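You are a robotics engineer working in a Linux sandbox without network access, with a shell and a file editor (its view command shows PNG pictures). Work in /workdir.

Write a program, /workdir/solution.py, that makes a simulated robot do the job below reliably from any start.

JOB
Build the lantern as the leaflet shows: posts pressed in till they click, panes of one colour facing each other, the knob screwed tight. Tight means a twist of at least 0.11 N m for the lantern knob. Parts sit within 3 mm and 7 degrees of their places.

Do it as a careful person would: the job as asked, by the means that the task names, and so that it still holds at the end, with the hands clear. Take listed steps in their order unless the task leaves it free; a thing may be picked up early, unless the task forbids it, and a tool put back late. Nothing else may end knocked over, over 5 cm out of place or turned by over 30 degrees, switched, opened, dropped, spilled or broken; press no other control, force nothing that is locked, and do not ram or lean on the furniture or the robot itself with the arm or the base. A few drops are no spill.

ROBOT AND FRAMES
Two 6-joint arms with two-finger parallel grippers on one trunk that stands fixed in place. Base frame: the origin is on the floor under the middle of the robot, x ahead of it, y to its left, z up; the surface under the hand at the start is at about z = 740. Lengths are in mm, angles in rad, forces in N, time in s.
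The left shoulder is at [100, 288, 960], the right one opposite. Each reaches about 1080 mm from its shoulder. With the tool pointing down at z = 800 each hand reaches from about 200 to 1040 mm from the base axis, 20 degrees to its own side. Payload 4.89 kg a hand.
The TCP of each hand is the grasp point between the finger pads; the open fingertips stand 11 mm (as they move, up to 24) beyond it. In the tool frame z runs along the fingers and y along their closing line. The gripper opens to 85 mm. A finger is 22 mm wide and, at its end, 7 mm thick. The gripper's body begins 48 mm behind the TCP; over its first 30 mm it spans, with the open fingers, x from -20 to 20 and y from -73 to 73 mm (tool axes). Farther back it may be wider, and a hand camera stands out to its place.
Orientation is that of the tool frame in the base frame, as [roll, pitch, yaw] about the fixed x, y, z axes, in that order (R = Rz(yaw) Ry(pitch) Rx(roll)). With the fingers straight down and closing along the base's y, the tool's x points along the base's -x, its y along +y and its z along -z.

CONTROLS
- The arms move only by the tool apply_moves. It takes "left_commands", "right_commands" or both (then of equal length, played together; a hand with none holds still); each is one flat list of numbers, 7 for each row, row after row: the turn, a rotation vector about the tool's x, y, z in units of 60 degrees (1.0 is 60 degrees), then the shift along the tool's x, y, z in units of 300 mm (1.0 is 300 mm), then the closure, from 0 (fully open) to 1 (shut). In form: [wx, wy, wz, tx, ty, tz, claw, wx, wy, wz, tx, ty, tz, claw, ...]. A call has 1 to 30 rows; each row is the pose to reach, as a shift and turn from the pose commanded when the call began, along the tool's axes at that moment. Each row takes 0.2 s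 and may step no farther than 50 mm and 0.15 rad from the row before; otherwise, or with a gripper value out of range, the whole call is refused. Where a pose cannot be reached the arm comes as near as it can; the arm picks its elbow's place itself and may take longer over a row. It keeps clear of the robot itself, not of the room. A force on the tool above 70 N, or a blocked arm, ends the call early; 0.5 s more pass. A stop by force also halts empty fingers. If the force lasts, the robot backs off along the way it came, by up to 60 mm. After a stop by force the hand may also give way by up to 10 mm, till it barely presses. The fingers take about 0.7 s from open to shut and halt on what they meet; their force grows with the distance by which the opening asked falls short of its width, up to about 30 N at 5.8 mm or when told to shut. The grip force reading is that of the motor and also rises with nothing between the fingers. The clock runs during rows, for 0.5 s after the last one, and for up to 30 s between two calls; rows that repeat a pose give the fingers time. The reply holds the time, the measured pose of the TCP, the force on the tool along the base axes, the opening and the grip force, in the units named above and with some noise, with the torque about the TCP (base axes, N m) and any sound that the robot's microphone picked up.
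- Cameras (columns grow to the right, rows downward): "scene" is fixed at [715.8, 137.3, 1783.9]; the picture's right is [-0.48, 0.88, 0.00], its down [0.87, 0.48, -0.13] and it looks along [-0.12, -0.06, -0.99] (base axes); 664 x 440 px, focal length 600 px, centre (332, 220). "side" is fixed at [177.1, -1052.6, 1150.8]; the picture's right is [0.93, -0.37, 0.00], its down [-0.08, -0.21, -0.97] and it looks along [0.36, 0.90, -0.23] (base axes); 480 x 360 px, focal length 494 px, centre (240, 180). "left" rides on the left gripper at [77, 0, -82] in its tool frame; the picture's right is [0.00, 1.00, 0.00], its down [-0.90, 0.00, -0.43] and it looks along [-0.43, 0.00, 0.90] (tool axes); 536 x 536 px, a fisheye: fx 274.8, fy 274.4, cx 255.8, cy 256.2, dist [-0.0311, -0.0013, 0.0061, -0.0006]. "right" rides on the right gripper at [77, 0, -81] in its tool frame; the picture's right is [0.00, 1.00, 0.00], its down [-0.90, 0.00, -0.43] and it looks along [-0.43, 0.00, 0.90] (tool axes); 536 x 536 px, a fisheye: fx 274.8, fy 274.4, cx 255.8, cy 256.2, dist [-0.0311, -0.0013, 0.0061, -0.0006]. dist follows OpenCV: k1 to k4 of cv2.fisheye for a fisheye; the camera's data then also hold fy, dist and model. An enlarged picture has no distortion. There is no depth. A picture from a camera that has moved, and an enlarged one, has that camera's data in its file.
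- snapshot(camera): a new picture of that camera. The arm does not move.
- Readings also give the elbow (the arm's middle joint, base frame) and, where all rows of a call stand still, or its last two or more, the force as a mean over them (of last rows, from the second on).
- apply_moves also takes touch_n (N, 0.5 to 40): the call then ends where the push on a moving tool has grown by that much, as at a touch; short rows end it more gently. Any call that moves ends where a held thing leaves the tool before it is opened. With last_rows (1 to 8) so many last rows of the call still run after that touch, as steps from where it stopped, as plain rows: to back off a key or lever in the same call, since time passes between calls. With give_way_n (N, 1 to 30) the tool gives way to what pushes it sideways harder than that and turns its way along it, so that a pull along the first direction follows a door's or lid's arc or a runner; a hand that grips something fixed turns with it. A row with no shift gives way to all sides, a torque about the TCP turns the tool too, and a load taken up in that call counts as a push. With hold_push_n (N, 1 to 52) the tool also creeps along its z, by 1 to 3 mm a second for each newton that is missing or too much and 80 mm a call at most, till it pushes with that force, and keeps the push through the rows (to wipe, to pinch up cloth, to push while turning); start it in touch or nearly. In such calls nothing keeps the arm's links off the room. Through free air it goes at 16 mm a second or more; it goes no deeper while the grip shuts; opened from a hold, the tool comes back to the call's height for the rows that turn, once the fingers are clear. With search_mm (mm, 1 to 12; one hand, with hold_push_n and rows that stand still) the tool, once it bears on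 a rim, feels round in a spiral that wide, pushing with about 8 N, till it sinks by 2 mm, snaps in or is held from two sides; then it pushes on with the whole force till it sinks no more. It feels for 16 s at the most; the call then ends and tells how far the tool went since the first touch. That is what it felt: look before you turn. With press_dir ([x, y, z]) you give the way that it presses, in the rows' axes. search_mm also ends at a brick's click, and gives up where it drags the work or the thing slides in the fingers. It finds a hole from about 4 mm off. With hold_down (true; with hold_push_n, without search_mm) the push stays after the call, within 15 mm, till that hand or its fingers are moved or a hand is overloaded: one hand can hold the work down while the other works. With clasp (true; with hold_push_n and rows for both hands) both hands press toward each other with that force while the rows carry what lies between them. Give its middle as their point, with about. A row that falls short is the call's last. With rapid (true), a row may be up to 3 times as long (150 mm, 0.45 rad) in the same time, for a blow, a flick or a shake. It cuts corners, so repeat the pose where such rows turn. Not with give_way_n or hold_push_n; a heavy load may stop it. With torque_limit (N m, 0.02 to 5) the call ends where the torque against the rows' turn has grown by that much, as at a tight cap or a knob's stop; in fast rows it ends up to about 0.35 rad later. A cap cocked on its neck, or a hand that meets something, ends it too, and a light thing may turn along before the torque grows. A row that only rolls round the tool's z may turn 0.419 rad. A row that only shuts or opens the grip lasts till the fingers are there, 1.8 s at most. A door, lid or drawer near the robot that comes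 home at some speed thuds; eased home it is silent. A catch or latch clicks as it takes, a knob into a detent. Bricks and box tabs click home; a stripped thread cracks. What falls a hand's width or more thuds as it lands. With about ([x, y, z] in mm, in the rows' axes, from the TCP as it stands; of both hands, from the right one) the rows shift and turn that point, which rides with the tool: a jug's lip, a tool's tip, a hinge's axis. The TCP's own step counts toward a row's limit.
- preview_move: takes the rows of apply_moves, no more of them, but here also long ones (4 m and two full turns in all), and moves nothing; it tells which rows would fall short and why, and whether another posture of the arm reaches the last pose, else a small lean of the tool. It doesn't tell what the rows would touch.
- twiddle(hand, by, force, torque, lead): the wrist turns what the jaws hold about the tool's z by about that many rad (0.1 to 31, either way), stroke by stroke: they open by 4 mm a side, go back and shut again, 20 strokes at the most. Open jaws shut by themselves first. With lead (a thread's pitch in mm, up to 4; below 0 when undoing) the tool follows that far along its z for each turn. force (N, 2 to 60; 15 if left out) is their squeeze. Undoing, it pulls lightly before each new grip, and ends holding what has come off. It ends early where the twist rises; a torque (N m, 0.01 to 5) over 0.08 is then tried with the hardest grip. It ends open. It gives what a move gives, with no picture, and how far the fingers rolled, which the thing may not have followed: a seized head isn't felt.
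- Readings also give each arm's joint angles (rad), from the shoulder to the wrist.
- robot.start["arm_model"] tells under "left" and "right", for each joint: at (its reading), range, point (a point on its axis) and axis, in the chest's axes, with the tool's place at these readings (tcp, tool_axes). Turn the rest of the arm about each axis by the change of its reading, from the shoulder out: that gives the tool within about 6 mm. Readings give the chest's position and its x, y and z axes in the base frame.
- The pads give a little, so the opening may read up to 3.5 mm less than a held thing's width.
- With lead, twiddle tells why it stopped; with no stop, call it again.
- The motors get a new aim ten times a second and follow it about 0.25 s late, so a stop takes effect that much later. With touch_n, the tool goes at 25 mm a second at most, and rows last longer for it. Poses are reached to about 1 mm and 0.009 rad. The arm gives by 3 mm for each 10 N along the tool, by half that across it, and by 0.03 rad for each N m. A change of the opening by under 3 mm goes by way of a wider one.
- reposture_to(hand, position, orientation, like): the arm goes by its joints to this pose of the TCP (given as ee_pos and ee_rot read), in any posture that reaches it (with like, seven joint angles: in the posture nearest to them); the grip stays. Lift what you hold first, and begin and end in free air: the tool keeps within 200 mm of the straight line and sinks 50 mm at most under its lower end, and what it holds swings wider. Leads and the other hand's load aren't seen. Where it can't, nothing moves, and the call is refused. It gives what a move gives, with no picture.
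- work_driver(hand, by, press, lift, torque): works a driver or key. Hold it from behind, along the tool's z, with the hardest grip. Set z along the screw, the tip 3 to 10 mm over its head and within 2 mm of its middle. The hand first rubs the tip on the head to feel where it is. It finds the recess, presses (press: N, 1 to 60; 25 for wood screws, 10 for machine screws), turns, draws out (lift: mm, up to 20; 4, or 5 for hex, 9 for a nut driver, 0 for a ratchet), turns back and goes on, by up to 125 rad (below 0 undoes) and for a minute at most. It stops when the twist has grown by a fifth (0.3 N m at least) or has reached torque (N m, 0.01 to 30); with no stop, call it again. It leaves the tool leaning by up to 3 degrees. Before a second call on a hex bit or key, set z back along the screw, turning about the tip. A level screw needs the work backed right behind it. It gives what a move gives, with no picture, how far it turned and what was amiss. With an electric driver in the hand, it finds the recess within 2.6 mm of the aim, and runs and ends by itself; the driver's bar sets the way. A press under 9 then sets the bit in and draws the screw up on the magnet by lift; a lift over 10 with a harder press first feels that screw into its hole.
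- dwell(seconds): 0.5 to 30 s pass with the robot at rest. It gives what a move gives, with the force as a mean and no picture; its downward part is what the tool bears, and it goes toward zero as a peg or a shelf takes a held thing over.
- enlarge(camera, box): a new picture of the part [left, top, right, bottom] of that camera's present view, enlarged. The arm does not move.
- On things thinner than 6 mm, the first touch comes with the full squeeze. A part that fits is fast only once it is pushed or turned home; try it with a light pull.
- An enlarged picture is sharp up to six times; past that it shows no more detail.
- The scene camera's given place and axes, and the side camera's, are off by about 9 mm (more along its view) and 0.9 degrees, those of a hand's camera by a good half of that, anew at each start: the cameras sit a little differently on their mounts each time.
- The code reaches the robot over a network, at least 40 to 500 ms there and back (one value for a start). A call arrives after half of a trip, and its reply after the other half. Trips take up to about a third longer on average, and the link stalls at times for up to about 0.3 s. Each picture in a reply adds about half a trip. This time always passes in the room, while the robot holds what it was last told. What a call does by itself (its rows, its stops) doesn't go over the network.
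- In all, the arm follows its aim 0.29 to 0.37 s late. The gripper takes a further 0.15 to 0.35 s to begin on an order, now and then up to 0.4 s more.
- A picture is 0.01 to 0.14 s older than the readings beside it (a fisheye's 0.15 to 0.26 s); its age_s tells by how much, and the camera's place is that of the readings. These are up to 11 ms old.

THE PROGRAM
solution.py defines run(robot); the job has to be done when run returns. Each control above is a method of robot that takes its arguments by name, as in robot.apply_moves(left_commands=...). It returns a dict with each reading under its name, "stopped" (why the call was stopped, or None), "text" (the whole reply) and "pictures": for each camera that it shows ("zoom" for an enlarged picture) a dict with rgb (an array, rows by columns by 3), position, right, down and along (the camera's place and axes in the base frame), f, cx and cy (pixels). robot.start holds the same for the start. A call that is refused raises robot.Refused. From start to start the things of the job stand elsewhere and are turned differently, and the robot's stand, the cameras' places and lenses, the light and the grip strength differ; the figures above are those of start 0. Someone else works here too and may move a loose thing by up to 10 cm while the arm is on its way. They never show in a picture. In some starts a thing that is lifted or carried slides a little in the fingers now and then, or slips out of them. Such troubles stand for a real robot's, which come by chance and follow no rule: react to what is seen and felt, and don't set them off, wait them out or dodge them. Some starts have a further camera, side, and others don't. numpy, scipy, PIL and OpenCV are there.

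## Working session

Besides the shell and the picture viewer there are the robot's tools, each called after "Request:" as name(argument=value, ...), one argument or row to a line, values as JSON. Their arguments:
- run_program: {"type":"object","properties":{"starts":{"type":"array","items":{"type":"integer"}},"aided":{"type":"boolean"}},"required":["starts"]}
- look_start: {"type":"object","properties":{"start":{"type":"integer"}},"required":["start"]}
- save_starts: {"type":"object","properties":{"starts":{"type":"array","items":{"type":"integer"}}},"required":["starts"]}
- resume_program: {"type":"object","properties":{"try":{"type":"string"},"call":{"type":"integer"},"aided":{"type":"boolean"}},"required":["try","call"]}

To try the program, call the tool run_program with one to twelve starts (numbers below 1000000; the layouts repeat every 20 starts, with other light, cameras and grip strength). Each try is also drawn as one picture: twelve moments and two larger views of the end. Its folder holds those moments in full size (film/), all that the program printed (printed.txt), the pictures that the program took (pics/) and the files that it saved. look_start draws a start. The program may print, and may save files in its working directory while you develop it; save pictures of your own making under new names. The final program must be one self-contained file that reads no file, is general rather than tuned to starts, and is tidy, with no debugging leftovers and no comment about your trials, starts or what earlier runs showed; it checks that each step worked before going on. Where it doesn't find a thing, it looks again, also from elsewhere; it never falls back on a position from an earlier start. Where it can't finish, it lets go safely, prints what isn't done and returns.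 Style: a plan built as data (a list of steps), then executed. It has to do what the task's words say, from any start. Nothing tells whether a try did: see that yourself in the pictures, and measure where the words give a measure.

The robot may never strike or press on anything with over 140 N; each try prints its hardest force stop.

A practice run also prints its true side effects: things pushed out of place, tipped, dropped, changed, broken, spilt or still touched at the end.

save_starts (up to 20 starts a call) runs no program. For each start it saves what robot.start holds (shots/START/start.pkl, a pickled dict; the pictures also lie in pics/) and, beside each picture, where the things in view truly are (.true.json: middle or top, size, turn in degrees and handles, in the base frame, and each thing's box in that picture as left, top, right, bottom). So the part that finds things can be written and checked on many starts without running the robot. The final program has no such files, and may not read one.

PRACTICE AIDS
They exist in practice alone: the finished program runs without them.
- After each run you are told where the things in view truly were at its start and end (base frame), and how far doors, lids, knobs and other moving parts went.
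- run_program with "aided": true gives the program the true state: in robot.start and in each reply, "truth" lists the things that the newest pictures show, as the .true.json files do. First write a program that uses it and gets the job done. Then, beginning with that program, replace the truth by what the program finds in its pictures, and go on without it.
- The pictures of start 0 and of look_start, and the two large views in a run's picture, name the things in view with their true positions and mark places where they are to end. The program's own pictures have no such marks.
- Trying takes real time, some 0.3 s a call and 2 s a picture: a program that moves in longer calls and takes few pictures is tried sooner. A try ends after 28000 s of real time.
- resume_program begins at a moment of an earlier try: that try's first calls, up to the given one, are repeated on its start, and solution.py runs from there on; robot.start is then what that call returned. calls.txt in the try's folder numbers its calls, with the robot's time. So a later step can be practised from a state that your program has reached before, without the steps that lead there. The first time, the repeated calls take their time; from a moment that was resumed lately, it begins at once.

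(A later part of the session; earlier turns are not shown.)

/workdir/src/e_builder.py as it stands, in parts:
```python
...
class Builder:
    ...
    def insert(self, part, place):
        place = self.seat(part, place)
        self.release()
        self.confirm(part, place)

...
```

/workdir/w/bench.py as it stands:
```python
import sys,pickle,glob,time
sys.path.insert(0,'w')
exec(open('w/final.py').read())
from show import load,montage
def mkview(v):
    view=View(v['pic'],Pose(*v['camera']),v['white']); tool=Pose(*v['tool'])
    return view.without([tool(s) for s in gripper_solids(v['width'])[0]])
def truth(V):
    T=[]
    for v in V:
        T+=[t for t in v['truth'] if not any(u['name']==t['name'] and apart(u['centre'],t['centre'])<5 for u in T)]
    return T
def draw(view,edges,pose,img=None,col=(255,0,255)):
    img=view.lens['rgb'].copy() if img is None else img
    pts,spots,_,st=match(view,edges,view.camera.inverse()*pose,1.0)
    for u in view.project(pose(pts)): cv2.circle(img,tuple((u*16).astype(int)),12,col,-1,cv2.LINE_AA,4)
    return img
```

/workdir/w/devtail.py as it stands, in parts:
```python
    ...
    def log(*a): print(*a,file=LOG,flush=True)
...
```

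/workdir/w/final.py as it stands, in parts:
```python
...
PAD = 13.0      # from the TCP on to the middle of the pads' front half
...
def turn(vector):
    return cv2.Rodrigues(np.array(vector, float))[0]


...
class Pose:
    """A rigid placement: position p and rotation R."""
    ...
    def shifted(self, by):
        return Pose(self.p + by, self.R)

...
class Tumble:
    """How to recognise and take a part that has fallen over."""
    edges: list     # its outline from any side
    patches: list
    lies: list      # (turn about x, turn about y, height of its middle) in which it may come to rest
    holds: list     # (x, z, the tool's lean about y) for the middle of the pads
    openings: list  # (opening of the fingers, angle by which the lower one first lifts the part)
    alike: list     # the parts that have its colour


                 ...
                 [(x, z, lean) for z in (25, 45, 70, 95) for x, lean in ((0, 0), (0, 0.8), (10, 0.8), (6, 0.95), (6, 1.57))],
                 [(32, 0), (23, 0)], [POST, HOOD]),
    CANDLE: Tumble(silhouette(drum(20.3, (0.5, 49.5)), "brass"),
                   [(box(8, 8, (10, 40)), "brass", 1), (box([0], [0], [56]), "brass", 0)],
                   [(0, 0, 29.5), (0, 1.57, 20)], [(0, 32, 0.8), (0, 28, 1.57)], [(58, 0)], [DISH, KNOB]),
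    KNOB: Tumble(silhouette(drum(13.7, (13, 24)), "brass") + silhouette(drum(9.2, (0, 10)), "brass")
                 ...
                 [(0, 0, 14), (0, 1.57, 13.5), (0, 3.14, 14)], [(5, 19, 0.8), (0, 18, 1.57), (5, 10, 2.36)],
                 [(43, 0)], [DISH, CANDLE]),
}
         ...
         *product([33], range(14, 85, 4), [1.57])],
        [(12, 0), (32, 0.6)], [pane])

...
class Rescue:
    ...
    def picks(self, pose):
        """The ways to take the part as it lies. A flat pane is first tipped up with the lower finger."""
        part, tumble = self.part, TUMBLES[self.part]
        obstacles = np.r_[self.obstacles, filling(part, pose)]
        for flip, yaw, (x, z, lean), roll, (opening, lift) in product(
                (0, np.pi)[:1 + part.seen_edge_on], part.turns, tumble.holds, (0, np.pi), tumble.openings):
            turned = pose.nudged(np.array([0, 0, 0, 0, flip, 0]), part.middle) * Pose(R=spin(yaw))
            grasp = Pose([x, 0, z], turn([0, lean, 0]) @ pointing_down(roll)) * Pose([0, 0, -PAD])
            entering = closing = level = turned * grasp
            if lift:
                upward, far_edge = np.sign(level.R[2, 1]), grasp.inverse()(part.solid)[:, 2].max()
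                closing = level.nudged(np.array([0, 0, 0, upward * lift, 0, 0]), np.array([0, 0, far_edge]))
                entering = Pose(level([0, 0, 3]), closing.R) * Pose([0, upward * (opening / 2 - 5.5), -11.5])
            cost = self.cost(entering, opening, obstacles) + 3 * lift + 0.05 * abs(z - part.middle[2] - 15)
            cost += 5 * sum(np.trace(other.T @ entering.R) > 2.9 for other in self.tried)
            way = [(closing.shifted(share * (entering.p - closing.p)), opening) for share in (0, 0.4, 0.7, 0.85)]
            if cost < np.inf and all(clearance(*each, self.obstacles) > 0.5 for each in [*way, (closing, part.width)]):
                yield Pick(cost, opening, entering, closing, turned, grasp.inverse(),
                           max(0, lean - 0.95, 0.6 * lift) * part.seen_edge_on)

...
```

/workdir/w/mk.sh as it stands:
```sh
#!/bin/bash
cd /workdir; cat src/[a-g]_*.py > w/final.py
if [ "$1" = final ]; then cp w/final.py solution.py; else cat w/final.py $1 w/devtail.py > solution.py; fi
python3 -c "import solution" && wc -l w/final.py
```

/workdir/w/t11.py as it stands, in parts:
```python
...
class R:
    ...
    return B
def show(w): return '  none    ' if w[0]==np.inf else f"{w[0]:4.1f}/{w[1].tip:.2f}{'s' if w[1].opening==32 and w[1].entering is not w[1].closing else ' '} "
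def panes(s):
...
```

```bash
cd /workdir && cat > w/rs.sh <<'EOF'
#!/bin/bash
# usage: rs.sh RUN_startN : short log of rescues
grep -E "^slide|^press|^screw|^stand|carry|!!|search|dragged|leant|lowered False|rescue over|rack q" runs/$1/log.txt | sed 's/  */ /g' | sed 's/\(| q[^|]*\)|.*/\1/' | awk '/not in sight/{n++} n<1 || /FAILED/' | grep -v "^press\|^stand the\|slipped out" | cut -c1-${2:-190}
EOF
chmod +x w/rs.sh; grep -c leant runs/028*/log.txt; for s in 3 4 6 8 9; do echo "== $s"; w/rs.sh 028_start$s | grep -v "rack q"; done
```

```text
runs/028_start1/log.txt:0
runs/028_start3/log.txt:0
runs/028_start4/log.txt:0
runs/028_start6/log.txt:0
runs/028_start8/log.txt:0
runs/028_start9/log.txt:0
== 3
slide in the first orange pane (#167 t=303.9)
 search r70 v58 | q0.81 [553. 288. 755.] t73 true([ 0. -0. 1.] t107) 
 carry #206 cost 8.6 open 32 tip 0.62 at [33. -0. 66.] tool [534.6 332.4 774.8 y14.2] lean 0.99 -> [589.1 333.8 770.3 y125.5] tilt 0.62 tool [589.6 333.0 850.7 y-54.5]
 search r70 v64 | q0.65 [594. 328. 803.] t16 true([0. 0. 1.] t164)
 carry #235 cost 3.4 open 12 tip 0.00 at [ 0. 0. 80.] tool [601.0 317.8 845.7 y-54.7] lean 0.28 -> [595.3 325.0 745.0 y-54.4] tilt 0.00 tool [595.3 325.0 838.0 y-54.4]
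 rescue over # 251
slide in the second orange pane, facing it (#274 t=504.7)
 rescue over # 297
slide in the first green pane (#320 t=580.6)
 rescue over # 343
slide in the second green pane, facing it (#365 t=656.2)
 search r70 v105 | q0.79 [745. 430. 756.] t109 true([-0. -0. 1.] t109) 
 dragged [-23. -59. 11.]
 search r70 v111 | q0.70 [718. 366. 759.] t112 true([0. 0. 0.] t111) 
 carry #422 cost 9.7 open 32 tip 0.36 at [42. 0. 55.] tool [733.6 315.4 777.9 y-32.4] lean 0.75 -> [708.3 396.2 760.3 y-54.7] tilt 0.36 tool [723.0 375.4 838.4 y-54.7]
!! standing up the green pane: the fingers did not close on the green pane
 search r70 v117 | q0.76 [723. 376. 756.] t109 true([1. 0. 1.] t109) 
 carry #445 cost 7.2 open 32 tip 0.62 at [33. 0. 82.] tool [723.9 322.2 780.6 y3.9] lean 1.02 -> [714.6 383.8 770.3 y-60.1] tilt 0.62 tool [709.5 392.7 863.7 y-60.1]
 search r70 v123 | q0.79 [635. 451. 755.] t106 true([ 0. -0. 1.] t74) 
 dragged [ -55. -119. 12.]
 search r70 v129 | q0.78 [575. 328. 760.] t112 true([-0. 0. 0.] t69) 
 carry #493 cost 9.0 open 32 tip 0.36 at [42. -0. 55.] tool [539.8 290.3 781.8 y4.4] lean 0.70 -> [704.3 399.5 760.3 y123.1] tilt 0.36 tool [690.3 420.8 838.4 y-56.9]
!! standing up the green pane: the fingers met something on the way to it
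 search r70 v135 | q0.79 [577. 332. 760.] t69 true([ 0. -0. 0.] t69) 
 carry #515 cost 13.9 open 32 tip 0.36 at [42. -0. 55.] tool [541.6 294.9 782.2 y3.5] lean 0.70 -> [704.3 399.5 760.3 y123.1] tilt 0.36 tool [690.3 420.8 838.4 y-56.9]
!! standing up the green pane: the fingers met something on the way to it
 rescue over # 521
!! FAILED slide in the second green pane, facing it
== 4
slide in the first orange pane (#162 t=287.4)
 search r70 v59 | q0.79 [588. 234. 805.] t31 true([-0. 0. 1.] t31) 
 carry #199 cost 5.6 open 12 tip 0.00 at [42. 0. 35.] tool [617.4 191.2 801.2 y-53.0] lean 0.92 -> [566.9 220.5 745.0 y-53.0] tilt 0.00 tool [597.7 179.5 789.1 y-53.0]
 rescue over # 215
slide in the second orange pane, facing it (#234 t=417.3)
 search r70 v78 | q0.77 [663. 290. 804.] t31 true([-0. -0. 1.] t31) 
 rescue over # 266
!! FAILED slide in the second orange pane, facing it
== 6
slide in the first orange pane (#157 t=269.0)
 rescue over # 181
slide in the second orange pane, facing it (#207 t=345.9)
 search r70 v69 | q0.77 [635. 239. 807.] t29 true([-0. -0. 2.] t29) 
 rescue over # 242
!! FAILED slide in the second orange pane, facing it
== 8
slide in the first orange pane (#159 t=333.9)
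 search r70 v58 | q0.78 [644. 284. 804.] t31 true([-1. -0. 1.] t31) 
 carry #198 cost 6.3 open 12 tip 0.00 at [42. 0. 35.] tool [645.6 232.7 799.9 y-85.5] lean 0.93 -> [618.9 281.7 745.0 y-85.4] tilt 0.00 tool [623.1 230.6 789.1 y-85.4]
 rescue over # 214
slide in the second orange pane, facing it (#237 t=490.6)
 search r70 v77 | q0.67 [478. 270. 756.] t72 true([1. 0. 1.] t108) 
 carry #274 cost 17.0 open 32 tip 0.62 at [33. 0. 62.] tool [481.3 316.8 774.2 y-19.2] lean 1.00 -> [527.3 284.7 770.3 y94.8] tilt 0.62 tool [527.1 286.1 847.5 y-85.2]
 search r70 v83 | q0.51 [533. 251. 798.] t19 true([-3. -8. 10.] t128) 
 carry #301 cost 3.4 open 12 tip 0.00 at [ 0. 0. 80.] tool [529.2 265.5 839.4 y-82.9] lean 0.34 -> [528.0 273.7 745.0 y94.8] tilt 0.00 tool [528.0 273.7 838.0 y-85.2]
 lowered False [-0.6 0.6 31.6] true(+1.0 -9.7 +32.0 y-0.8 t107)
 lowered False [ 0.3 -0.1 32.3] true(+1.5 -9.6 +34.0 y+0.2 t105)
 search r70 v91 | q0.44 [535. 270. 792.] t8 true([-4. -5. 7.] t106) 
 search r170 v94 | q0.61 [531. 261. 804.] t15 true([-0. 4. -5.] t106) 
 search r70 v97 | q0.47 [535. 272. 790.] t6 true([-4. -7. 9.] t106) 
 carry #371 cost 3.2 open 12 tip 0.00 at [ 0. 0. 80.] tool [531.7 269.2 833.8 y-84.2] lean 0.10 -> [530.2 272.8 745.0 y95.1] tilt 0.00 tool [530.2 272.8 838.0 y-84.9]
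 search r70 v105 | q0.52 [536. 272. 792.] t18 true([-4. -6. 8.] t107) 
 carry #407 cost 3.5 open 12 tip 0.00 at [ 0. 0. 80.] tool [531.5 285.0 833.7 y96.2] lean 0.31 -> [530.8 280.0 745.0 y94.9] tilt 0.00 tool [530.8 280.0 838.0 y-85.1]
 search r70 v113 | q0.24 [479. 340. 789.] t5 true([ -2. 38. -48.] t90)
 search r170 v116 | q0.59 [477. 378. 741.] t90 true([ 0. 0. -0.] t90) 
 search r70 v119 | q0.53 [477. 378. 740.] t90 true([-0. 0. 1.] t90)
 rescue over # 461
!! FAILED slide in the second orange pane, facing it
== 9
slide in the first orange pane (#161 t=278.6)
 rescue over # 184
slide in the second orange pane, facing it (#207 t=347.4)
 search r70 v69 | q0.76 [453. 313. 808.] t29 true([-1. -0. 1.] t29) 
 carry #247 cost 6.2 open 12 tip 0.00 at [42. 0. 32.] tool [452.6 263.4 802.1 y-86.7] lean 0.79 -> [423.7 317.1 745.0 y-86.5] tilt 0.00 tool [426.7 267.3 787.3 y-86.5]
 rescue over # 263
slide in the first green pane (#286 t=471.3)
 search r70 v88
 search r170 v91 | q0.74 [416. 166. 757.] t92 true([1. 1. 1.] t90) 
 search r70 v94 | q0.70 [417. 167. 757.] t89 true([-0. 0. 1.] t90) 
 rescue over # 337
slide in the second green pane, facing it (#364 t=606.6)
!! FAILED slide in the second green pane, facing it
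```

```bash
cd /workdir && grep -n -E "rack q|stop|blocked|push" runs/028_start8/log.txt | cut -c1-200; sed -n '/carry #407/,$p' runs/028_start8/log.txt | sed 's/  */ /g' | cut -c1-180 | grep -v "MISS" | head -50
```

```text
77:    rack q0.35 [596.0 279.9 740.0 y4.6] true(+0.0 +0.1 +0.0 y+0.4 t0)
97:    rack q0.45 [596.9 280.0 740.0 y4.8] true(+0.1 +0.0 +0.0 y+0.2 t0)
103:    rack q0.43 [596.8 279.5 740.0 y4.8] true(+0.2 +0.5 +0.0 y+0.2 t0)
127:    rack q0.41 [599.0 278.9 740.0 y5.1] true(+0.0 +0.1 +0.0 y-0.1 t0)
136:    rack q0.44 [599.5 285.9 740.0 y4.9] true(+0.5 +0.1 +0.0 y+0.1 t0)
148:    rack q0.01 [599.5 285.9 740.0 y4.9] true(-138.5 -75.9 -3.0 y-3.9 t7)
185:    rack q0.01 [599.5 285.9 740.0 y4.9] true(-138.5 -75.9 -3.0 y-3.9 t7)
223:    rack q0.19 [461.4 214.0 740.0 y4.2] true(-0.4 -4.0 -3.0 y-3.2 t7)
 carry #407 cost 3.5 open 12 tip 0.00 at [ 0. 0. 80.] tool [531.5 285.0 833.7 y96.2] lean 0.31 -> [530.8 280.0 745.0 y94.9] tilt 0.00 tool [530.8 280.0 838.0 y-85.1]
 #416 923.2 apply_moves [531.1, 280.7, 852.1] F [0.2, 0.4, 1.9] w 2.5 ['touch']
 wiggled to [530.8 281. 851.6]
 #419 932.6 apply_moves [531.3, 281.4, 850.8] F [0.6, 1.5, 1.3] w 2.5 ['touch']
 wiggled to [530.7 280.5 848.2]
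 #422 941.9 apply_moves [530.5, 280.7, 847.4] F [0.1, 0.5, 1.0] w 2.5 ['touch']
 lowered True [-0.1 0.1 9.8] true(-0.8 +7.0 +19.0 y+0.1 t86)
 search r70 v113 | q0.24 [479. 340. 789.] t5 true([ -2. 38. -48.] t90)
 search r170 v116 | q0.59 [477. 378. 741.] t90 true([ 0. 0. -0.] t90) | q0.23 [483. 337. 789.] t13 true([ -6. 41. -48.] t90) | q0.23 [440. 370. 790.] t15 true([ 37. 8. -49.] t90)
 search r70 v119 | q0.53 [477. 378. 740.] t90 true([-0. 0. 1.] t90)
 rack q0.01 [599.5 285.9 740.0 y4.9] true(-138.5 -75.9 -3.0 y-3.9 t7)
 rescue over # 461
 survey v132 
 dish NONE 
 candle NONE 
 post NONE 
 orange pane NONE 
 green pane NONE 
 frame [730.4 -188.1 740.0 y-33.2] true(-0.4 +1.1 +0.0 y+0.2 t0) 
 hood [487.1 -43.8 740.0 y-12.0] true(-0.1 +0.8 +0.0 y-0.0 t0) 
 knob [468.6 -248.0 740.0 y-0.0] true(-1.6 +1.0 +0.0 y+10.0 t0)
 survey v136 
 dish NONE 
 candle NONE 
 post NONE 
 orange pane NONE 
 green pane NONE 
 frame [730.4 -188.1 740.0 y-33.2] true(-0.4 +1.1 +0.0 y+0.2 t0) 
 hood [487.1 -43.8 740.0 y-12.0] true(-0.1 +0.8 +0.0 y-0.0 t0) 
 knob [468.6 -248.0 740.0 y-0.0] true(-1.6 +1.0 +0.0 y+10.0 t0)
 survey v140 
 dish NONE 
 candle NONE 
 post NONE 
 orange pane NONE 
 green pane NONE 
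 frame [730.4 -188.1 740.0 y-33.2] true(-0.4 +1.1 +0.0 y+0.2 t0) 
 hood [487.1 -43.8 740.0 y-12.0] true(-0.1 +0.8 +0.0 y-0.0 t0) 
 knob [468.6 -248.0 740.0 y-0.0] true(-1.6 +1.0 +0.0 y+10.0 t0)
!! slide in the second orange pane, facing it: the orange pane is not in sight
 search r70 v145 | q0.25 [480. 336. 790.] t4 true([ -3. 42. -49.] t90)
 search r170 v148 | q0.59 [477. 378. 741.] t90 true([ 0. 0. -0.] t90) | q0.26 [482. 336. 789.] t12 true([ -5. 42. -48.] t90) | q0.22 [440. 369. 793.] t16 true([ 37. 9. -52.] t90)
 search r70 v151 | q0.50 [477. 378. 741.] t90 true([0. 0. 0.] t90)
 rack q0.01 [599.5 285.9 740.0 y4.9] true(-138.5 -75.9 -3.0 y-3.9 t7)
 rescue over # 546
 survey v158 
 dish NONE 
 candle NONE 
 post NONE 
 orange pane NONE 
```

```bash
cd /workdir && python3 - <<'EOF'
import sys; sys.path.insert(0,'w'); from ed import *
sub('b','''    openings: list  # (opening of the fingers, angle by which the lower one first lifts the part)
''','''    openings: list  # (opening of the fingers, angles by which they first lift its edge or right it about its foot)
''')
sub('b','[(32, 0), (23, 0)]','[(32, 0, 0), (23, 0, 0)]')
sub('b','[(58, 0)]','[(58, 0, 0)]')
sub('b','[(43, 0)]','[(43, 0, 0)]')
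sub('b','[(12, 0), (32, 0.6)]','[(12, 0, 0), (32, 0.6, 0), (20, 0, 0.3)]')
sub('f','''A flat pane is first tipped up with the lower finger."""''','''A pane may first be tipped up with the lower finger."""''')
sub('f','roll, (opening, lift) in product(','roll, (opening, lift, righting) in product(')
sub('f','''            cost = self.cost(entering, opening, obstacles) + 3 * lift + 0.05''','''            elif righting:
                closing = turned * Pose(R=turn([-np.sign(turned.R[2, 1]) * righting, 0, 0])) * grasp
                entering = closing.shifted(level([0, 0, PAD]) - closing([0, 0, PAD]))
            cost = self.cost(entering, opening, obstacles) + 4 * (lift + righting) + 0.05''')
sub('f','max(0, lean - 0.95, 0.6 * lift)','max(0, lean - 1.07, 0.6 * lift)')
EOF
sed -i "s/{'s' if w\[1\].opening==32 and w\[1\].entering is not w\[1\].closing else ' '}/{'s' if w[1].opening==32 and w[1].entering is not w[1].closing else 'r' if w[1].opening==20 else ' '}/" w/t11.py
w/mk.sh w/m_pane.py; time python3 w/t11.py panes
```

```text
1521 w/final.py
 0 y  13  9.9/0.00  11.8/0.00r 11.0/0.00  11.2/0.36s  9.1/0.50s   drag0     drag2    9.1/0.36s   drag4    4.2/0.00   659.0
 1 y -14  9.5/0.00  10.0/0.00   9.9/0.00  11.4/0.36s 11.1/0.36s 12.2/0.50s   drag0    8.8/0.36s   drag1    4.3/0.00   701.0
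 2 y  16  9.9/0.00   9.9/0.00   9.3/0.00  11.2/0.36s  9.1/0.50s 13.1/0.50s   drag3    9.0/0.36s   drag4    4.2/0.00   671.0
 3 y  36  9.7/0.00  11.6/0.00r  8.9/0.00   7.7/0.50s  9.1/0.50s 12.0/0.50s   drag2    8.7/0.36s   drag3    4.1/0.00   710.0
 4 y  37  9.9/0.00  11.8/0.00r  9.3/0.00   8.3/0.50s 10.9/0.36s 12.7/0.50s   drag2    8.4/0.36s   drag3    4.1/0.00   623.0
 5 y   0 10.0/0.00  11.7/0.00   9.3/0.00   8.9/0.50s  9.3/0.50s 13.6/0.50s   drag2   10.5/0.50s   drag3    4.3/0.00   653.0
 6 y   3 10.1/0.36s 11.8/0.00   9.4/0.00  11.2/0.36s 10.8/0.36s   drag0     drag2     drag1     drag2    4.3/0.00   614.0
 7 y  10  9.9/0.00  10.0/0.00   9.5/0.00   9.4/0.50s  9.2/0.50s 14.0/0.50s 12.4/0.50s 10.5/0.50s   drag3    4.3/0.00   617.0
 9 y   4 10.5/0.36s  9.9/0.00   9.6/0.00  11.3/0.36s 10.7/0.36s   drag0   12.9/0.50s   drag2     drag2    4.3/0.00   659.0
 8 y   5 10.2/0.36s  9.9/0.00   9.2/0.00  11.1/0.36s 10.8/0.36s 13.4/0.50s   drag2     drag1     drag2    4.3/0.00   671.0
11 y  23  9.7/0.00  11.8/0.00r  9.8/0.00  11.3/0.36s 10.8/0.36s 16.6/0.50s   drag2   10.3/0.50s   drag3    4.2/0.00   656.0
10 y -12  9.9/0.00   9.8/0.00   9.2/0.00  11.1/0.36s 10.8/0.36s 13.0/0.50s   drag0    9.3/0.36s   drag1    4.3/0.00   566.0
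12 y -19  9.8/0.00   9.8/0.00   9.1/0.00  11.0/0.36s 10.8/0.36s 12.9/0.50s   drag1   10.2/0.50s   drag2    4.3/0.00   560.0
13 y  25 10.2/0.36s  9.9/0.00   9.9/0.00  11.4/0.36s 10.9/0.36s 12.0/0.50s 14.1/0.50s  8.7/0.36s   drag3    4.2/0.00   614.0
14 y  12  9.9/0.36s 10.0/0.00   9.6/0.00   9.7/0.50s 10.8/0.36s 14.2/0.50s   drag3   10.9/0.50s   drag3    4.2/0.00   560.0
15 y   7  9.9/0.00   9.9/0.00   9.2/0.00   8.9/0.50s 10.7/0.36s 13.6/0.50s   drag2   10.5/0.50s   drag3    4.3/0.00   662.0
17 y  18 10.0/0.00  11.9/0.00r 11.2/0.00   9.8/0.50s 10.9/0.36s   drag0     drag0    8.9/0.36s   drag1    4.2/0.00   569.0
16 y  11 10.0/0.36s 11.9/0.00r  9.4/0.00  11.2/0.36s 10.8/0.36s 13.1/0.50s   drag1    9.0/0.36s   drag2    4.3/0.00   611.0
19 y  -8 10.3/0.36s 11.3/0.00  11.2/0.00  11.2/0.36s 10.7/0.36s 13.2/0.50s   drag1     drag2     drag2    4.4/0.00   611.0
18 y  22 10.0/0.00  10.0/0.00   9.6/0.00   9.6/0.50s 11.0/0.36s 13.2/0.50s 12.5/0.50s 10.9/0.50s   drag4    4.2/0.00   560.0
real	3m55.402s
user	7m41.449s
sys	0m1.377s
```

Request:
run_program(
  starts=[0,4,6,8,11,17],
  aided=true,
)

```text
start 0: the program ran to its end; ended at 944 s after 600 calls; force stops 0; side effects: none; picture: runs/029_start0/film.png
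truly, at the start (base frame, mm): lantern base middle [663.0, 15.0, 755.0], turned -5.0 degrees; candle dish middle [485.0, 212.0, 748.0], turned -102.0 degrees; beeswax candle middle [478.0, 70.0, 769.0], turned -143.0 degrees; orange pane middle [602.0, 303.0, 794.0], turned -77.0 degrees; orange pane middle [691.0, 324.0, 794.0], turned -77.0 degrees; green pane middle [646.0, 314.0, 794.0], turned -77.0 degrees; green pane middle [736.0, 335.0, 794.0], turned -77.0 degrees; lantern frame middle [648.0, -160.0, 746.0], turned -25.0 degrees; lantern hood middle [482.0, -75.0, 769.0], turned 62.0 degrees; lantern post middle [612.0, 152.0, 806.0], turned -82.0 degrees; lantern post middle [658.0, 158.0, 806.0], turned -82.0 degrees; lantern post middle [703.0, 165.0, 806.0], turned -82.0 degrees; lantern post middle [749.0, 171.0, 806.0], turned -82.0 degrees; lantern knob middle [731.0, -291.0, 754.0], turned 136.0 degrees; pane holder middle [669.0, 319.0, 752.0], turned 13.0 degrees; post holder middle [680.0, 162.0, 748.0], turned 8.0 degrees
truly, at the end (base frame, mm): lantern base middle [663.0, 15.0, 755.0], turned -5.0 degrees; candle dish middle [663.0, 15.0, 774.0], turned -86.0 degrees; beeswax candle middle [662.0, 16.0, 799.0], turned -128.0 degrees; orange pane middle [548.0, 292.0, 756.0], turned -76.0 degrees; orange pane middle [712.0, 10.0, 815.0], turned -95.0 degrees; green pane middle [646.0, 314.0, 794.0], turned -77.0 degrees; green pane middle [736.0, 335.0, 794.0], turned -77.0 degrees; lantern frame middle [648.0, -160.0, 746.0], turned -25.0 degrees; lantern hood middle [482.0, -75.0, 769.0], turned 62.0 degrees; lantern post middle [707.0, -37.0, 816.0], turned -95.0 degrees; lantern post middle [715.0, 58.0, 816.0], turned -95.0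 degrees; lantern post middle [611.0, -29.0, 816.0], turned -96.0 degrees; lantern post middle [620.0, 67.0, 816.0], turned -95.0 degrees; lantern knob middle [731.0, -291.0, 754.0], turned 136.0 degrees; carousel vane middle [538.0, -373.0, 763.0], turned 90.0 degrees; carousel vane middle [586.0, -373.0, 763.0], turned 90.0 degrees
slide in the first orange pane: the orange pane slipped out of the fingers
slide in the second orange pane, facing it: the orange pane is not in sight
slide in the second orange pane, facing it: the orange pane is not in sight
slide in the second orange pane, facing it: the orange pane is not in sight
FAILED slide in the second orange pane, facing it

start 4: the program ran to its end; ended at 1443 s after 835 calls; force stops 0; side effects: none; picture: runs/029_start4/film.png
truly, at the start (base frame, mm): lantern base middle [690.0, -14.0, 755.0], turned 24.0 degrees; candle dish middle [462.0, 166.0, 748.0], turned -145.0 degrees; beeswax candle middle [445.0, -170.0, 769.0], turned 143.0 degrees; orange pane middle [566.0, 220.0, 794.0], turned -53.0 degrees; orange pane middle [640.0, 276.0, 794.0], turned -53.0 degrees; green pane middle [603.0, 248.0, 794.0], turned -53.0 degrees; green pane middle [677.0, 303.0, 794.0], turned -53.0 degrees; lantern frame middle [719.0, -234.0, 746.0], turned 85.0 degrees; lantern hood middle [561.0, -196.0, 769.0], turned 53.0 degrees; lantern post middle [549.0, 125.0, 806.0], turned -90.0 degrees; lantern post middle [595.0, 125.0, 806.0], turned -90.0 degrees; lantern post middle [641.0, 125.0, 806.0], turned -90.0 degrees; lantern post middle [687.0, 125.0, 806.0], turned -90.0 degrees; lantern knob middle [466.0, 50.0, 754.0], turned -153.0 degrees; pane holder middle [621.0,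 262.0, 752.0], turned 37.0 degrees; carousel vane middle [584.0, -423.0, 763.0], turned 90.0 degrees
truly, at the end (base frame, mm): lantern base middle [689.0, -15.0, 755.0], turned 23.0 degrees; candle dish middle [689.0, -15.0, 774.0], turned -142.0 degrees; beeswax candle middle [688.0, -14.0, 799.0], turned 146.0 degrees; orange pane middle [733.0, 5.0, 815.0], turned -67.0 degrees; orange pane middle [644.0, -33.0, 815.0], turned -67.0 degrees; green pane middle [602.0, 249.0, 803.0], turned -53.0 degrees; green pane middle [708.0, -59.0, 815.0], turned 23.0 degrees; lantern frame middle [719.0, -234.0, 746.0], turned 85.0 degrees; lantern hood middle [561.0, -196.0, 769.0], turned 53.0 degrees; lantern post middle [752.0, -40.0, 816.0], turned -67.0 degrees; lantern post middle [714.0, 48.0, 816.0], turned -67.0 degrees; lantern post middle [663.0, -78.0, 816.0], turned -67.0 degrees; lantern post middle [626.0, 11.0, 816.0], turned -157.0 degrees; lantern knob middle [466.0, 50.0, 754.0], turned -153.0 degrees; carousel vane middle [488.0, -423.0, 763.0], turned 90.0 degrees; carousel vane middle [536.0, -423.0, 763.0], turned 90.0 degrees
slide in the first orange pane: the orange pane slipped out of the fingers
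slide in the second orange pane, facing it: the orange pane slipped out of the fingers
standing up the orange pane: the left hand was stopped on its way
slide in the first green pane: the green pane slipped out of the fingers
slide in the second green pane, facing it: the green pane is not in sight
slide in the second green pane, facing it: the green pane is not in sight
slide in the second green pane, facing it: the green pane is not in sight
FAILED slide in the second green pane, facing it

start 6: the program ran to its end; ended at 773 s after 517 calls; force stops 0; side effects: none; picture: runs/029_start6/film.png
truly, at the start (base frame, mm): lantern base middle [654.0, -55.0, 755.0], turned -177.0 degrees; candle dish middle [595.0, -212.0, 748.0], turned -81.0 degrees; beeswax candle middle [380.0, 206.0, 769.0], turned -133.0 degrees; orange pane middle [515.0, 229.0, 794.0], turned -87.0 degrees; orange pane middle [607.0, 234.0, 794.0], turned -87.0 degrees; green pane middle [561.0, 232.0, 794.0], turned -87.0 degrees; green pane middle [652.0, 237.0, 794.0], turned -87.0 degrees; lantern frame middle [496.0, -28.0, 746.0], turned -172.0 degrees; lantern hood middle [455.0, -202.0, 769.0], turned 118.0 degrees; lantern post middle [403.0, 108.0, 806.0], turned -80.0 degrees; lantern post middle [448.0, 116.0, 806.0], turned -80.0 degrees; lantern post middle [494.0, 123.0, 806.0], turned -80.0 degrees; lantern post middle [539.0, 131.0, 806.0], turned -80.0 degrees; lantern knob middle [341.0, -281.0, 754.0], turned -68.0 degrees; pane holder middle [584.0, 233.0, 752.0], turned 3.0 degrees; post holder middle [471.0, 119.0, 748.0], turned 10.0 degrees
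truly, at the end (base frame, mm): lantern base middle [654.0, -55.0, 755.0], turned -178.0 degrees; candle dish middle [653.0, -55.0, 774.0], turned -78.0 degrees; beeswax candle middle [653.0, -56.0, 799.0], turned -150.0 degrees; orange pane middle [462.0, 230.0, 756.0], turned -87.0 degrees; orange pane middle [702.0, -54.0, 815.0], turned -88.0 degrees; green pane middle [561.0, 232.0, 794.0], turned -87.0 degrees; green pane middle [652.0, 237.0, 794.0], turned -87.0 degrees; lantern frame middle [496.0, -28.0, 746.0], turned -172.0 degrees; lantern hood middle [455.0, -202.0, 769.0], turned 118.0 degrees; lantern post middle [704.0, -101.0, 816.0], turned -88.0 degrees; lantern post middle [700.0, -5.0, 816.0], turned -88.0 degrees; lantern post middle [608.0, -105.0, 816.0], turned -88.0 degrees; lantern post middle [604.0, -9.0, 816.0], turned -178.0 degrees; lantern knob middle [341.0, -281.0, 754.0], turned -68.0 degrees; carousel vane middle [486.0, -423.0, 763.0], turned 90.0 degrees; carousel vane middle [438.0, -423.0, 763.0], turned 90.0 degrees
slide in the first orange pane: the orange pane slipped out of the fingers
slide in the second orange pane, facing it: the orange pane slipped out of the fingers
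slide in the second orange pane, facing it: the orange pane is not in sight
slide in the second orange pane, facing it: the orange pane is not in sight
FAILED slide in the second orange pane, facing it

start 8: the program ran to its end; ended at 901 s after 436 calls; force stops 0; side effects: none; picture: runs/029_start8/film.png
truly, at the start (base frame, mm): lantern base middle [633.0, 23.0, 755.0], turned 103.0 degrees; candle dish middle [590.0, -157.0, 748.0], turned 99.0 degrees; beeswax candle middle [767.0, 122.0, 769.0], turned 135.0 degrees; orange pane middle [527.0, 274.0, 794.0], turned -85.0 degrees; orange pane middle [619.0, 282.0, 794.0], turned -85.0 degrees; green pane middle [573.0, 278.0, 794.0], turned -85.0 degrees; green pane middle [665.0, 286.0, 794.0], turned -85.0 degrees; lantern frame middle [730.0, -187.0, 746.0], turned 147.0 degrees; lantern hood middle [487.0, -43.0, 769.0], turned -12.0 degrees; lantern post middle [556.0, 175.0, 806.0], turned -99.0 degrees; lantern post middle [601.0, 168.0, 806.0], turned -99.0 degrees; lantern post middle [647.0, 161.0, 806.0], turned -99.0 degrees; lantern post middle [692.0, 154.0, 806.0], turned -99.0 degrees; lantern knob middle [467.0, -247.0, 754.0], turned 10.0 degrees; pane holder middle [596.0, 280.0, 752.0], turned 5.0 degrees; carousel vane middle [538.0, -373.0, 763.0], turned 90.0 degrees
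truly, at the end (base frame, mm): lantern base middle [633.0, 23.0, 755.0], turned 103.0 degrees; candle dish middle [633.0, 23.0, 774.0], turned 91.0 degrees; beeswax candle middle [632.0, 23.0, 799.0], turned 128.0 degrees; orange pane middle [587.0, 12.0, 815.0], turned -77.0 degrees; orange pane middle [680.0, 33.0, 815.0], turned -77.0 degrees; green pane middle [643.0, -23.0, 815.0], turned 12.0 degrees; green pane middle [622.0, 70.0, 815.0], turned 13.0 degrees; lantern frame middle [730.0, -187.0, 746.0], turned 147.0 degrees; lantern hood middle [487.0, -43.0, 769.0], turned -12.0 degrees; lantern post middle [690.0, -13.0, 816.0], turned -78.0 degrees; lantern post middle [669.0, 81.0, 816.0], turned -167.0 degrees; lantern post middle [597.0, -34.0, 816.0], turned -77.0 degrees; lantern post middle [576.0, 60.0, 816.0], turned 13.0 degrees; lantern knob middle [467.0, -247.0, 754.0], turned 10.0 degrees; carousel vane middle [538.0, -373.0, 763.0], turned 90.0 degrees; carousel vane middle [586.0, -373.0, 763.0], turned 90.0 degrees
slide in the first orange pane: the orange pane slipped out of the fingers
slide in the second orange pane, facing it: the orange pane slipped out of the fingers
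slide in the first green pane: the green pane slipped out of the fingers
slide in the second green pane, facing it: the green pane slipped out of the fingers

start 11: the program ran to its end; ended at 827 s after 499 calls; force stops 0; side effects: none; picture: runs/029_start11/film.png
truly, at the start (base frame, mm): lantern base middle [653.0, 43.0, 755.0], turned 1.0 degrees; candle dish middle [534.0, -1.0, 748.0], turned -27.0 degrees; beeswax candle middle [411.0, -257.0, 769.0], turned 57.0 degrees; orange pane middle [606.0, 281.0, 794.0], turned -67.0 degrees; orange pane middle [690.0, 318.0, 794.0], turned -67.0 degrees; green pane middle [648.0, 300.0, 794.0], turned -67.0 degrees; green pane middle [733.0, 336.0, 794.0], turned -67.0 degrees; lantern frame middle [695.0, -189.0, 746.0], turned -175.0 degrees; lantern hood middle [457.0, 138.0, 769.0], turned -36.0 degrees; lantern post middle [563.0, 176.0, 806.0], turned -90.0 degrees; lantern post middle [609.0, 175.0, 806.0], turned -90.0 degrees; lantern post middle [655.0, 175.0, 806.0], turned -90.0 degrees; lantern post middle [701.0, 175.0, 806.0], turned -90.0 degrees; lantern knob middle [397.0, -82.0, 754.0], turned 140.0 degrees; pane holder middle [669.0, 309.0, 752.0], turned 23.0 degrees; post holder middle [632.0, 175.0, 748.0], turned 0.0 degrees
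truly, at the end (base frame, mm): lantern base middle [653.0, 42.0, 755.0], turned 2.0 degrees; candle dish middle [652.0, 42.0, 774.0], turned -8.0 degrees; beeswax candle middle [653.0, 43.0, 799.0], turned 38.0 degrees; orange pane middle [701.0, 43.0, 815.0], turned -88.0 degrees; orange pane middle [711.0, 326.0, 805.0], turned -67.0 degrees; green pane middle [651.0, 301.0, 794.0], turned -67.0 degrees; green pane middle [738.0, 338.0, 794.0], turned -67.0 degrees; lantern frame middle [695.0, -189.0, 746.0], turned -175.0 degrees; lantern hood middle [457.0, 138.0, 769.0], turned -36.0 degrees; lantern post middle [702.0, -4.0, 816.0], turned -88.0 degrees; lantern post middle [700.0, 92.0, 816.0], turned -88.0 degrees; lantern post middle [606.0, -7.0, 816.0], turned -89.0 degrees; lantern post middle [604.0, 89.0, 816.0], turned -88.0 degrees; lantern knob middle [397.0, -82.0, 754.0], turned 140.0 degrees; carousel vane middle [488.0, -373.0, 763.0], turned 90.0 degrees; carousel vane middle [536.0, -373.0, 763.0], turned 90.0 degrees
slide in the first orange pane: the orange pane slipped out of the fingers
slide in the second orange pane, facing it: the orange pane slipped out of the fingers
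slide in the second orange pane, facing it: the orange pane is not in sight
slide in the second orange pane, facing it: the orange pane is not in sight
FAILED slide in the second orange pane, facing it

start 17: the program ran to its end; ended at 1231 s after 734 calls; force stops 0; side effects: none; picture: runs/029_start17/film.png
truly, at the start (base frame, mm): lantern base middle [628.0, -55.0, 755.0], turned -92.0 degrees; candle dish middle [814.0, -93.0, 748.0], turned -125.0 degrees; beeswax candle middle [518.0, 102.0, 769.0], turned -99.0 degrees; orange pane middle [635.0, 207.0, 794.0], turned -72.0 degrees; orange pane middle [722.0, 235.0, 794.0], turned -72.0 degrees; green pane middle [678.0, 221.0, 794.0], turned -72.0 degrees; green pane middle [766.0, 249.0, 794.0], turned -72.0 degrees; lantern frame middle [744.0, -280.0, 746.0], turned 65.0 degrees; lantern hood middle [473.0, -71.0, 769.0], turned -7.0 degrees; lantern post middle [630.0, 79.0, 806.0], turned -98.0 degrees; lantern post middle [676.0, 72.0, 806.0], turned -98.0 degrees; lantern post middle [721.0, 66.0, 806.0], turned -98.0 degrees; lantern post middle [767.0, 59.0, 806.0], turned -98.0 degrees; lantern knob middle [465.0, -351.0, 754.0], turned 66.0 degrees; pane holder middle [700.0, 228.0, 752.0], turned 18.0 degrees; post holder middle [699.0, 69.0, 748.0], turned -8.0 degrees
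truly, at the end (base frame, mm): lantern base middle [630.0, -55.0, 755.0], turned -90.0 degrees; candle dish middle [629.0, -55.0, 774.0], turned -124.0 degrees; beeswax candle middle [630.0, -54.0, 799.0], turned -119.0 degrees; orange pane middle [678.0, -55.0, 815.0], turned -91.0 degrees; orange pane middle [582.0, -55.0, 815.0], turned -90.0 degrees; green pane middle [716.0, 231.0, 766.0], turned -71.0 degrees; green pane middle [629.0, -103.0, 815.0], turned 0.0 degrees; lantern frame middle [744.0, -280.0, 746.0], turned 65.0 degrees; lantern hood middle [473.0, -71.0, 769.0], turned -7.0 degrees; lantern post middle [677.0, -103.0, 816.0], turned -90.0 degrees; lantern post middle [678.0, -7.0, 816.0], turned -90.0 degrees; lantern post middle [581.0, -103.0, 816.0], turned -91.0 degrees; lantern post middle [582.0, -7.0, 816.0], turned -90.0 degrees; lantern knob middle [465.0, -351.0, 754.0], turned 66.0 degrees; carousel vane middle [538.0, -473.0, 763.0], turned 90.0 degrees; carousel vane middle [586.0, -473.0, 763.0], turned 90.0 degrees
slide in the first orange pane: the orange pane slipped out of the fingers
slide in the second orange pane, facing it: the orange pane slipped out of the fingers
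slide in the first green pane: the green pane slipped out of the fingers
slide in the second green pane, facing it: the green pane is not in sight
slide in the second green pane, facing it: the green pane is not in sight
slide in the second green pane, facing it: the green pane is not in sight
FAILED slide in the second green pane, facing it
```

```bash
cd /workdir; grep -c leant runs/029*/log.txt; for s in 0 4 6 8 11 17; do echo "== $s"; w/rs.sh 029_start$s 170 | grep -v "rack q\|^slide\|FAILED"; done; grep -B3 "stopped on its way" runs/029_start4/log.txt | cut -c1-250
```

```text
runs/029_start0/log.txt:0
runs/029_start11/log.txt:0
runs/029_start17/log.txt:0
runs/029_start4/log.txt:2
runs/029_start6/log.txt:0
runs/029_start8/log.txt:0
== 0
 search r70 v58 | q0.79 [548. 291. 755.] t73 true([-0. 1. 1.] t107) 
 rescue over # 180
== 4
 search r70 v58 | q0.76 [590. 231. 806.] t32 true([-1. -0. 1.] t31) 
 carry #198 cost 5.4 open 12 tip 0.00 at [42. 0. 35.] tool [619.2 189.0 803.0 y-53.6] lean 0.91 -> [566.9 220.7 745.0 y-53.1] tilt 0.00 tool [597.7 179.6 789.1 y-53.1]
 rescue over # 213
 search r70 v77 | q0.80 [663. 290. 804.] t31 true([-1. 0. 1.] t31) 
 carry #267 cost 8.3 open 20 tip 0.00 at [42. 0. 35.] tool [689.5 245.7 801.2 y-52.8] lean 0.83 -> [641.3 276.6 745.0 y126.8] tilt 0.00 tool [610.5 317.7 789.1 y126.8]
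 #272 484.1 apply_moves [632.9, 291.4, 938.7] F [0.5, -0.5, 0.2] w 2.8 ['the left forearm leant on something, up to 19 N', 'stopped in row 28 (left hand): the arm was blo
!! standing up the orange pane: the left hand was stopped on its way
 #273 490.7 apply_moves [691.3, 245.4, 870.9] F [-0.5, -0.9, -0.5] w 2.8 ['the left forearm leant on something, up to 9 N']
 rescue over # 278
 search r70 v94 | q0.67 [565. 220. 765.] t90 true([-1. 0. 1.] t90) 
 carry #337 cost 7.5 open 32 tip 0.36 at [ 0. 0. 88.] tool [523.3 187.5 780.4 y-53.5] lean 0.96 -> [607.1 240.7 760.3 y-52.7] tilt 0.36 tool [585.5 269.1 854.8 y-52.7]
 search r70 v102 | q0.41 [603. 249. 802.] t15 true([-1. 0. 1.] t15)
 search r170 v105 | q0.43 [602. 249. 802.] t16 true([-0. 0. 1.] t15) 
 search r70 v108 | q0.43 [603. 249. 802.] t15 true([-1. 0. 1.] t15)
 search r170 v111 | q0.15 [874. 108. 791.] t47 true([-199. 196. 3.] t0)
 search r70 v114
 rescue over # 392
== 6
 rescue over # 182
 search r70 v69 | q0.78 [462. 230. 755.] t73 true([-0. 0. 1.] t108)
 rescue over # 245
== 8
 search r70 v58 | q0.65 [614. 283. 814.] t0 true([-0. 0. 0.] t0) 
 carry #199 cost 3.0 open 12 tip 0.00 at [ 0. 0. 80.] tool [614.0 282.8 858.0 y-85.1] lean 0.01 -> [618.6 281.9 745.0 y-85.2] tilt 0.00 tool [618.6 281.9 838.0 y-85.2]
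 rescue over # 217
 search r70 v77 | q0.75 [558. 273. 809.] t26 true([-1. -0. 1.] t26) 
 carry #277 cost 9.0 open 12 tip 0.00 at [42. 0. 32.] tool [558.0 221.7 802.2 y-85.8] lean 0.89 -> [526.1 274.5 745.0 y-85.3] tilt 0.00 tool [530.3 223.4 786.1 y-85.3]
 rescue over # 293
 search r70 v96 | q0.65 [579. 257. 814.] t0 true([ 0. -0. 0.] t0) 
 carry #353 cost 3.0 open 12 tip 0.00 at [ 0. 0. 80.] tool [578.7 257.3 857.8 y-85.6] lean 0.01 -> [571.5 278.0 745.0 y94.7] tilt 0.00 tool [571.5 278.0 838.0 y-85.3]
 rescue over # 369
 rescue over # 413
== 11
 rescue over # 179
 search r70 v69 | q0.81 [711. 326. 804.] t37 true([-0. 0. 1.] t37) 
 rescue over # 233
== 17
 rescue over # 178
 search r70 v69 | q0.73 [698. 224. 804.] t31 true([-1. -0. 1.] t31) 
 carry #243 cost 5.3 open 12 tip 0.00 at [42. 0. 35.] tool [715.5 177.3 800.5 y-72.1] lean 0.82 -> [720.2 234.2 745.0 y-72.0] tilt 0.00 tool [735.6 186.8 790.3 y-72.0]
 rescue over # 264
 search r70 v88 | q0.61 [718. 230. 765.] t92 true([-2. 1. 1.] t90) 
 rescue over # 323
    rack q0.43 [622.9 262.8 740.0 y36.8] true(-0.9 +0.2 +0.0 y+0.2 t0)
    carry #267 cost 8.3 open 20 tip 0.00 at [42.  0. 35.] tool [689.5 245.7 801.2 y-52.8] lean 0.83 -> [641.3 276.6 745.0 y126.8] tilt 0.00 tool [610.5 317.7 789.1 y126.8]
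      #272 484.1 apply_moves [632.9, 291.4, 938.7] F [0.5, -0.5, 0.2] w 2.8 ['the left forearm leant on something, up to 19 N', 'stopped in row 28 (left hand): the arm was blocked (forearm on something outside); the commanded pos']
!! standing up the orange pane: the left hand was stopped on its way
```

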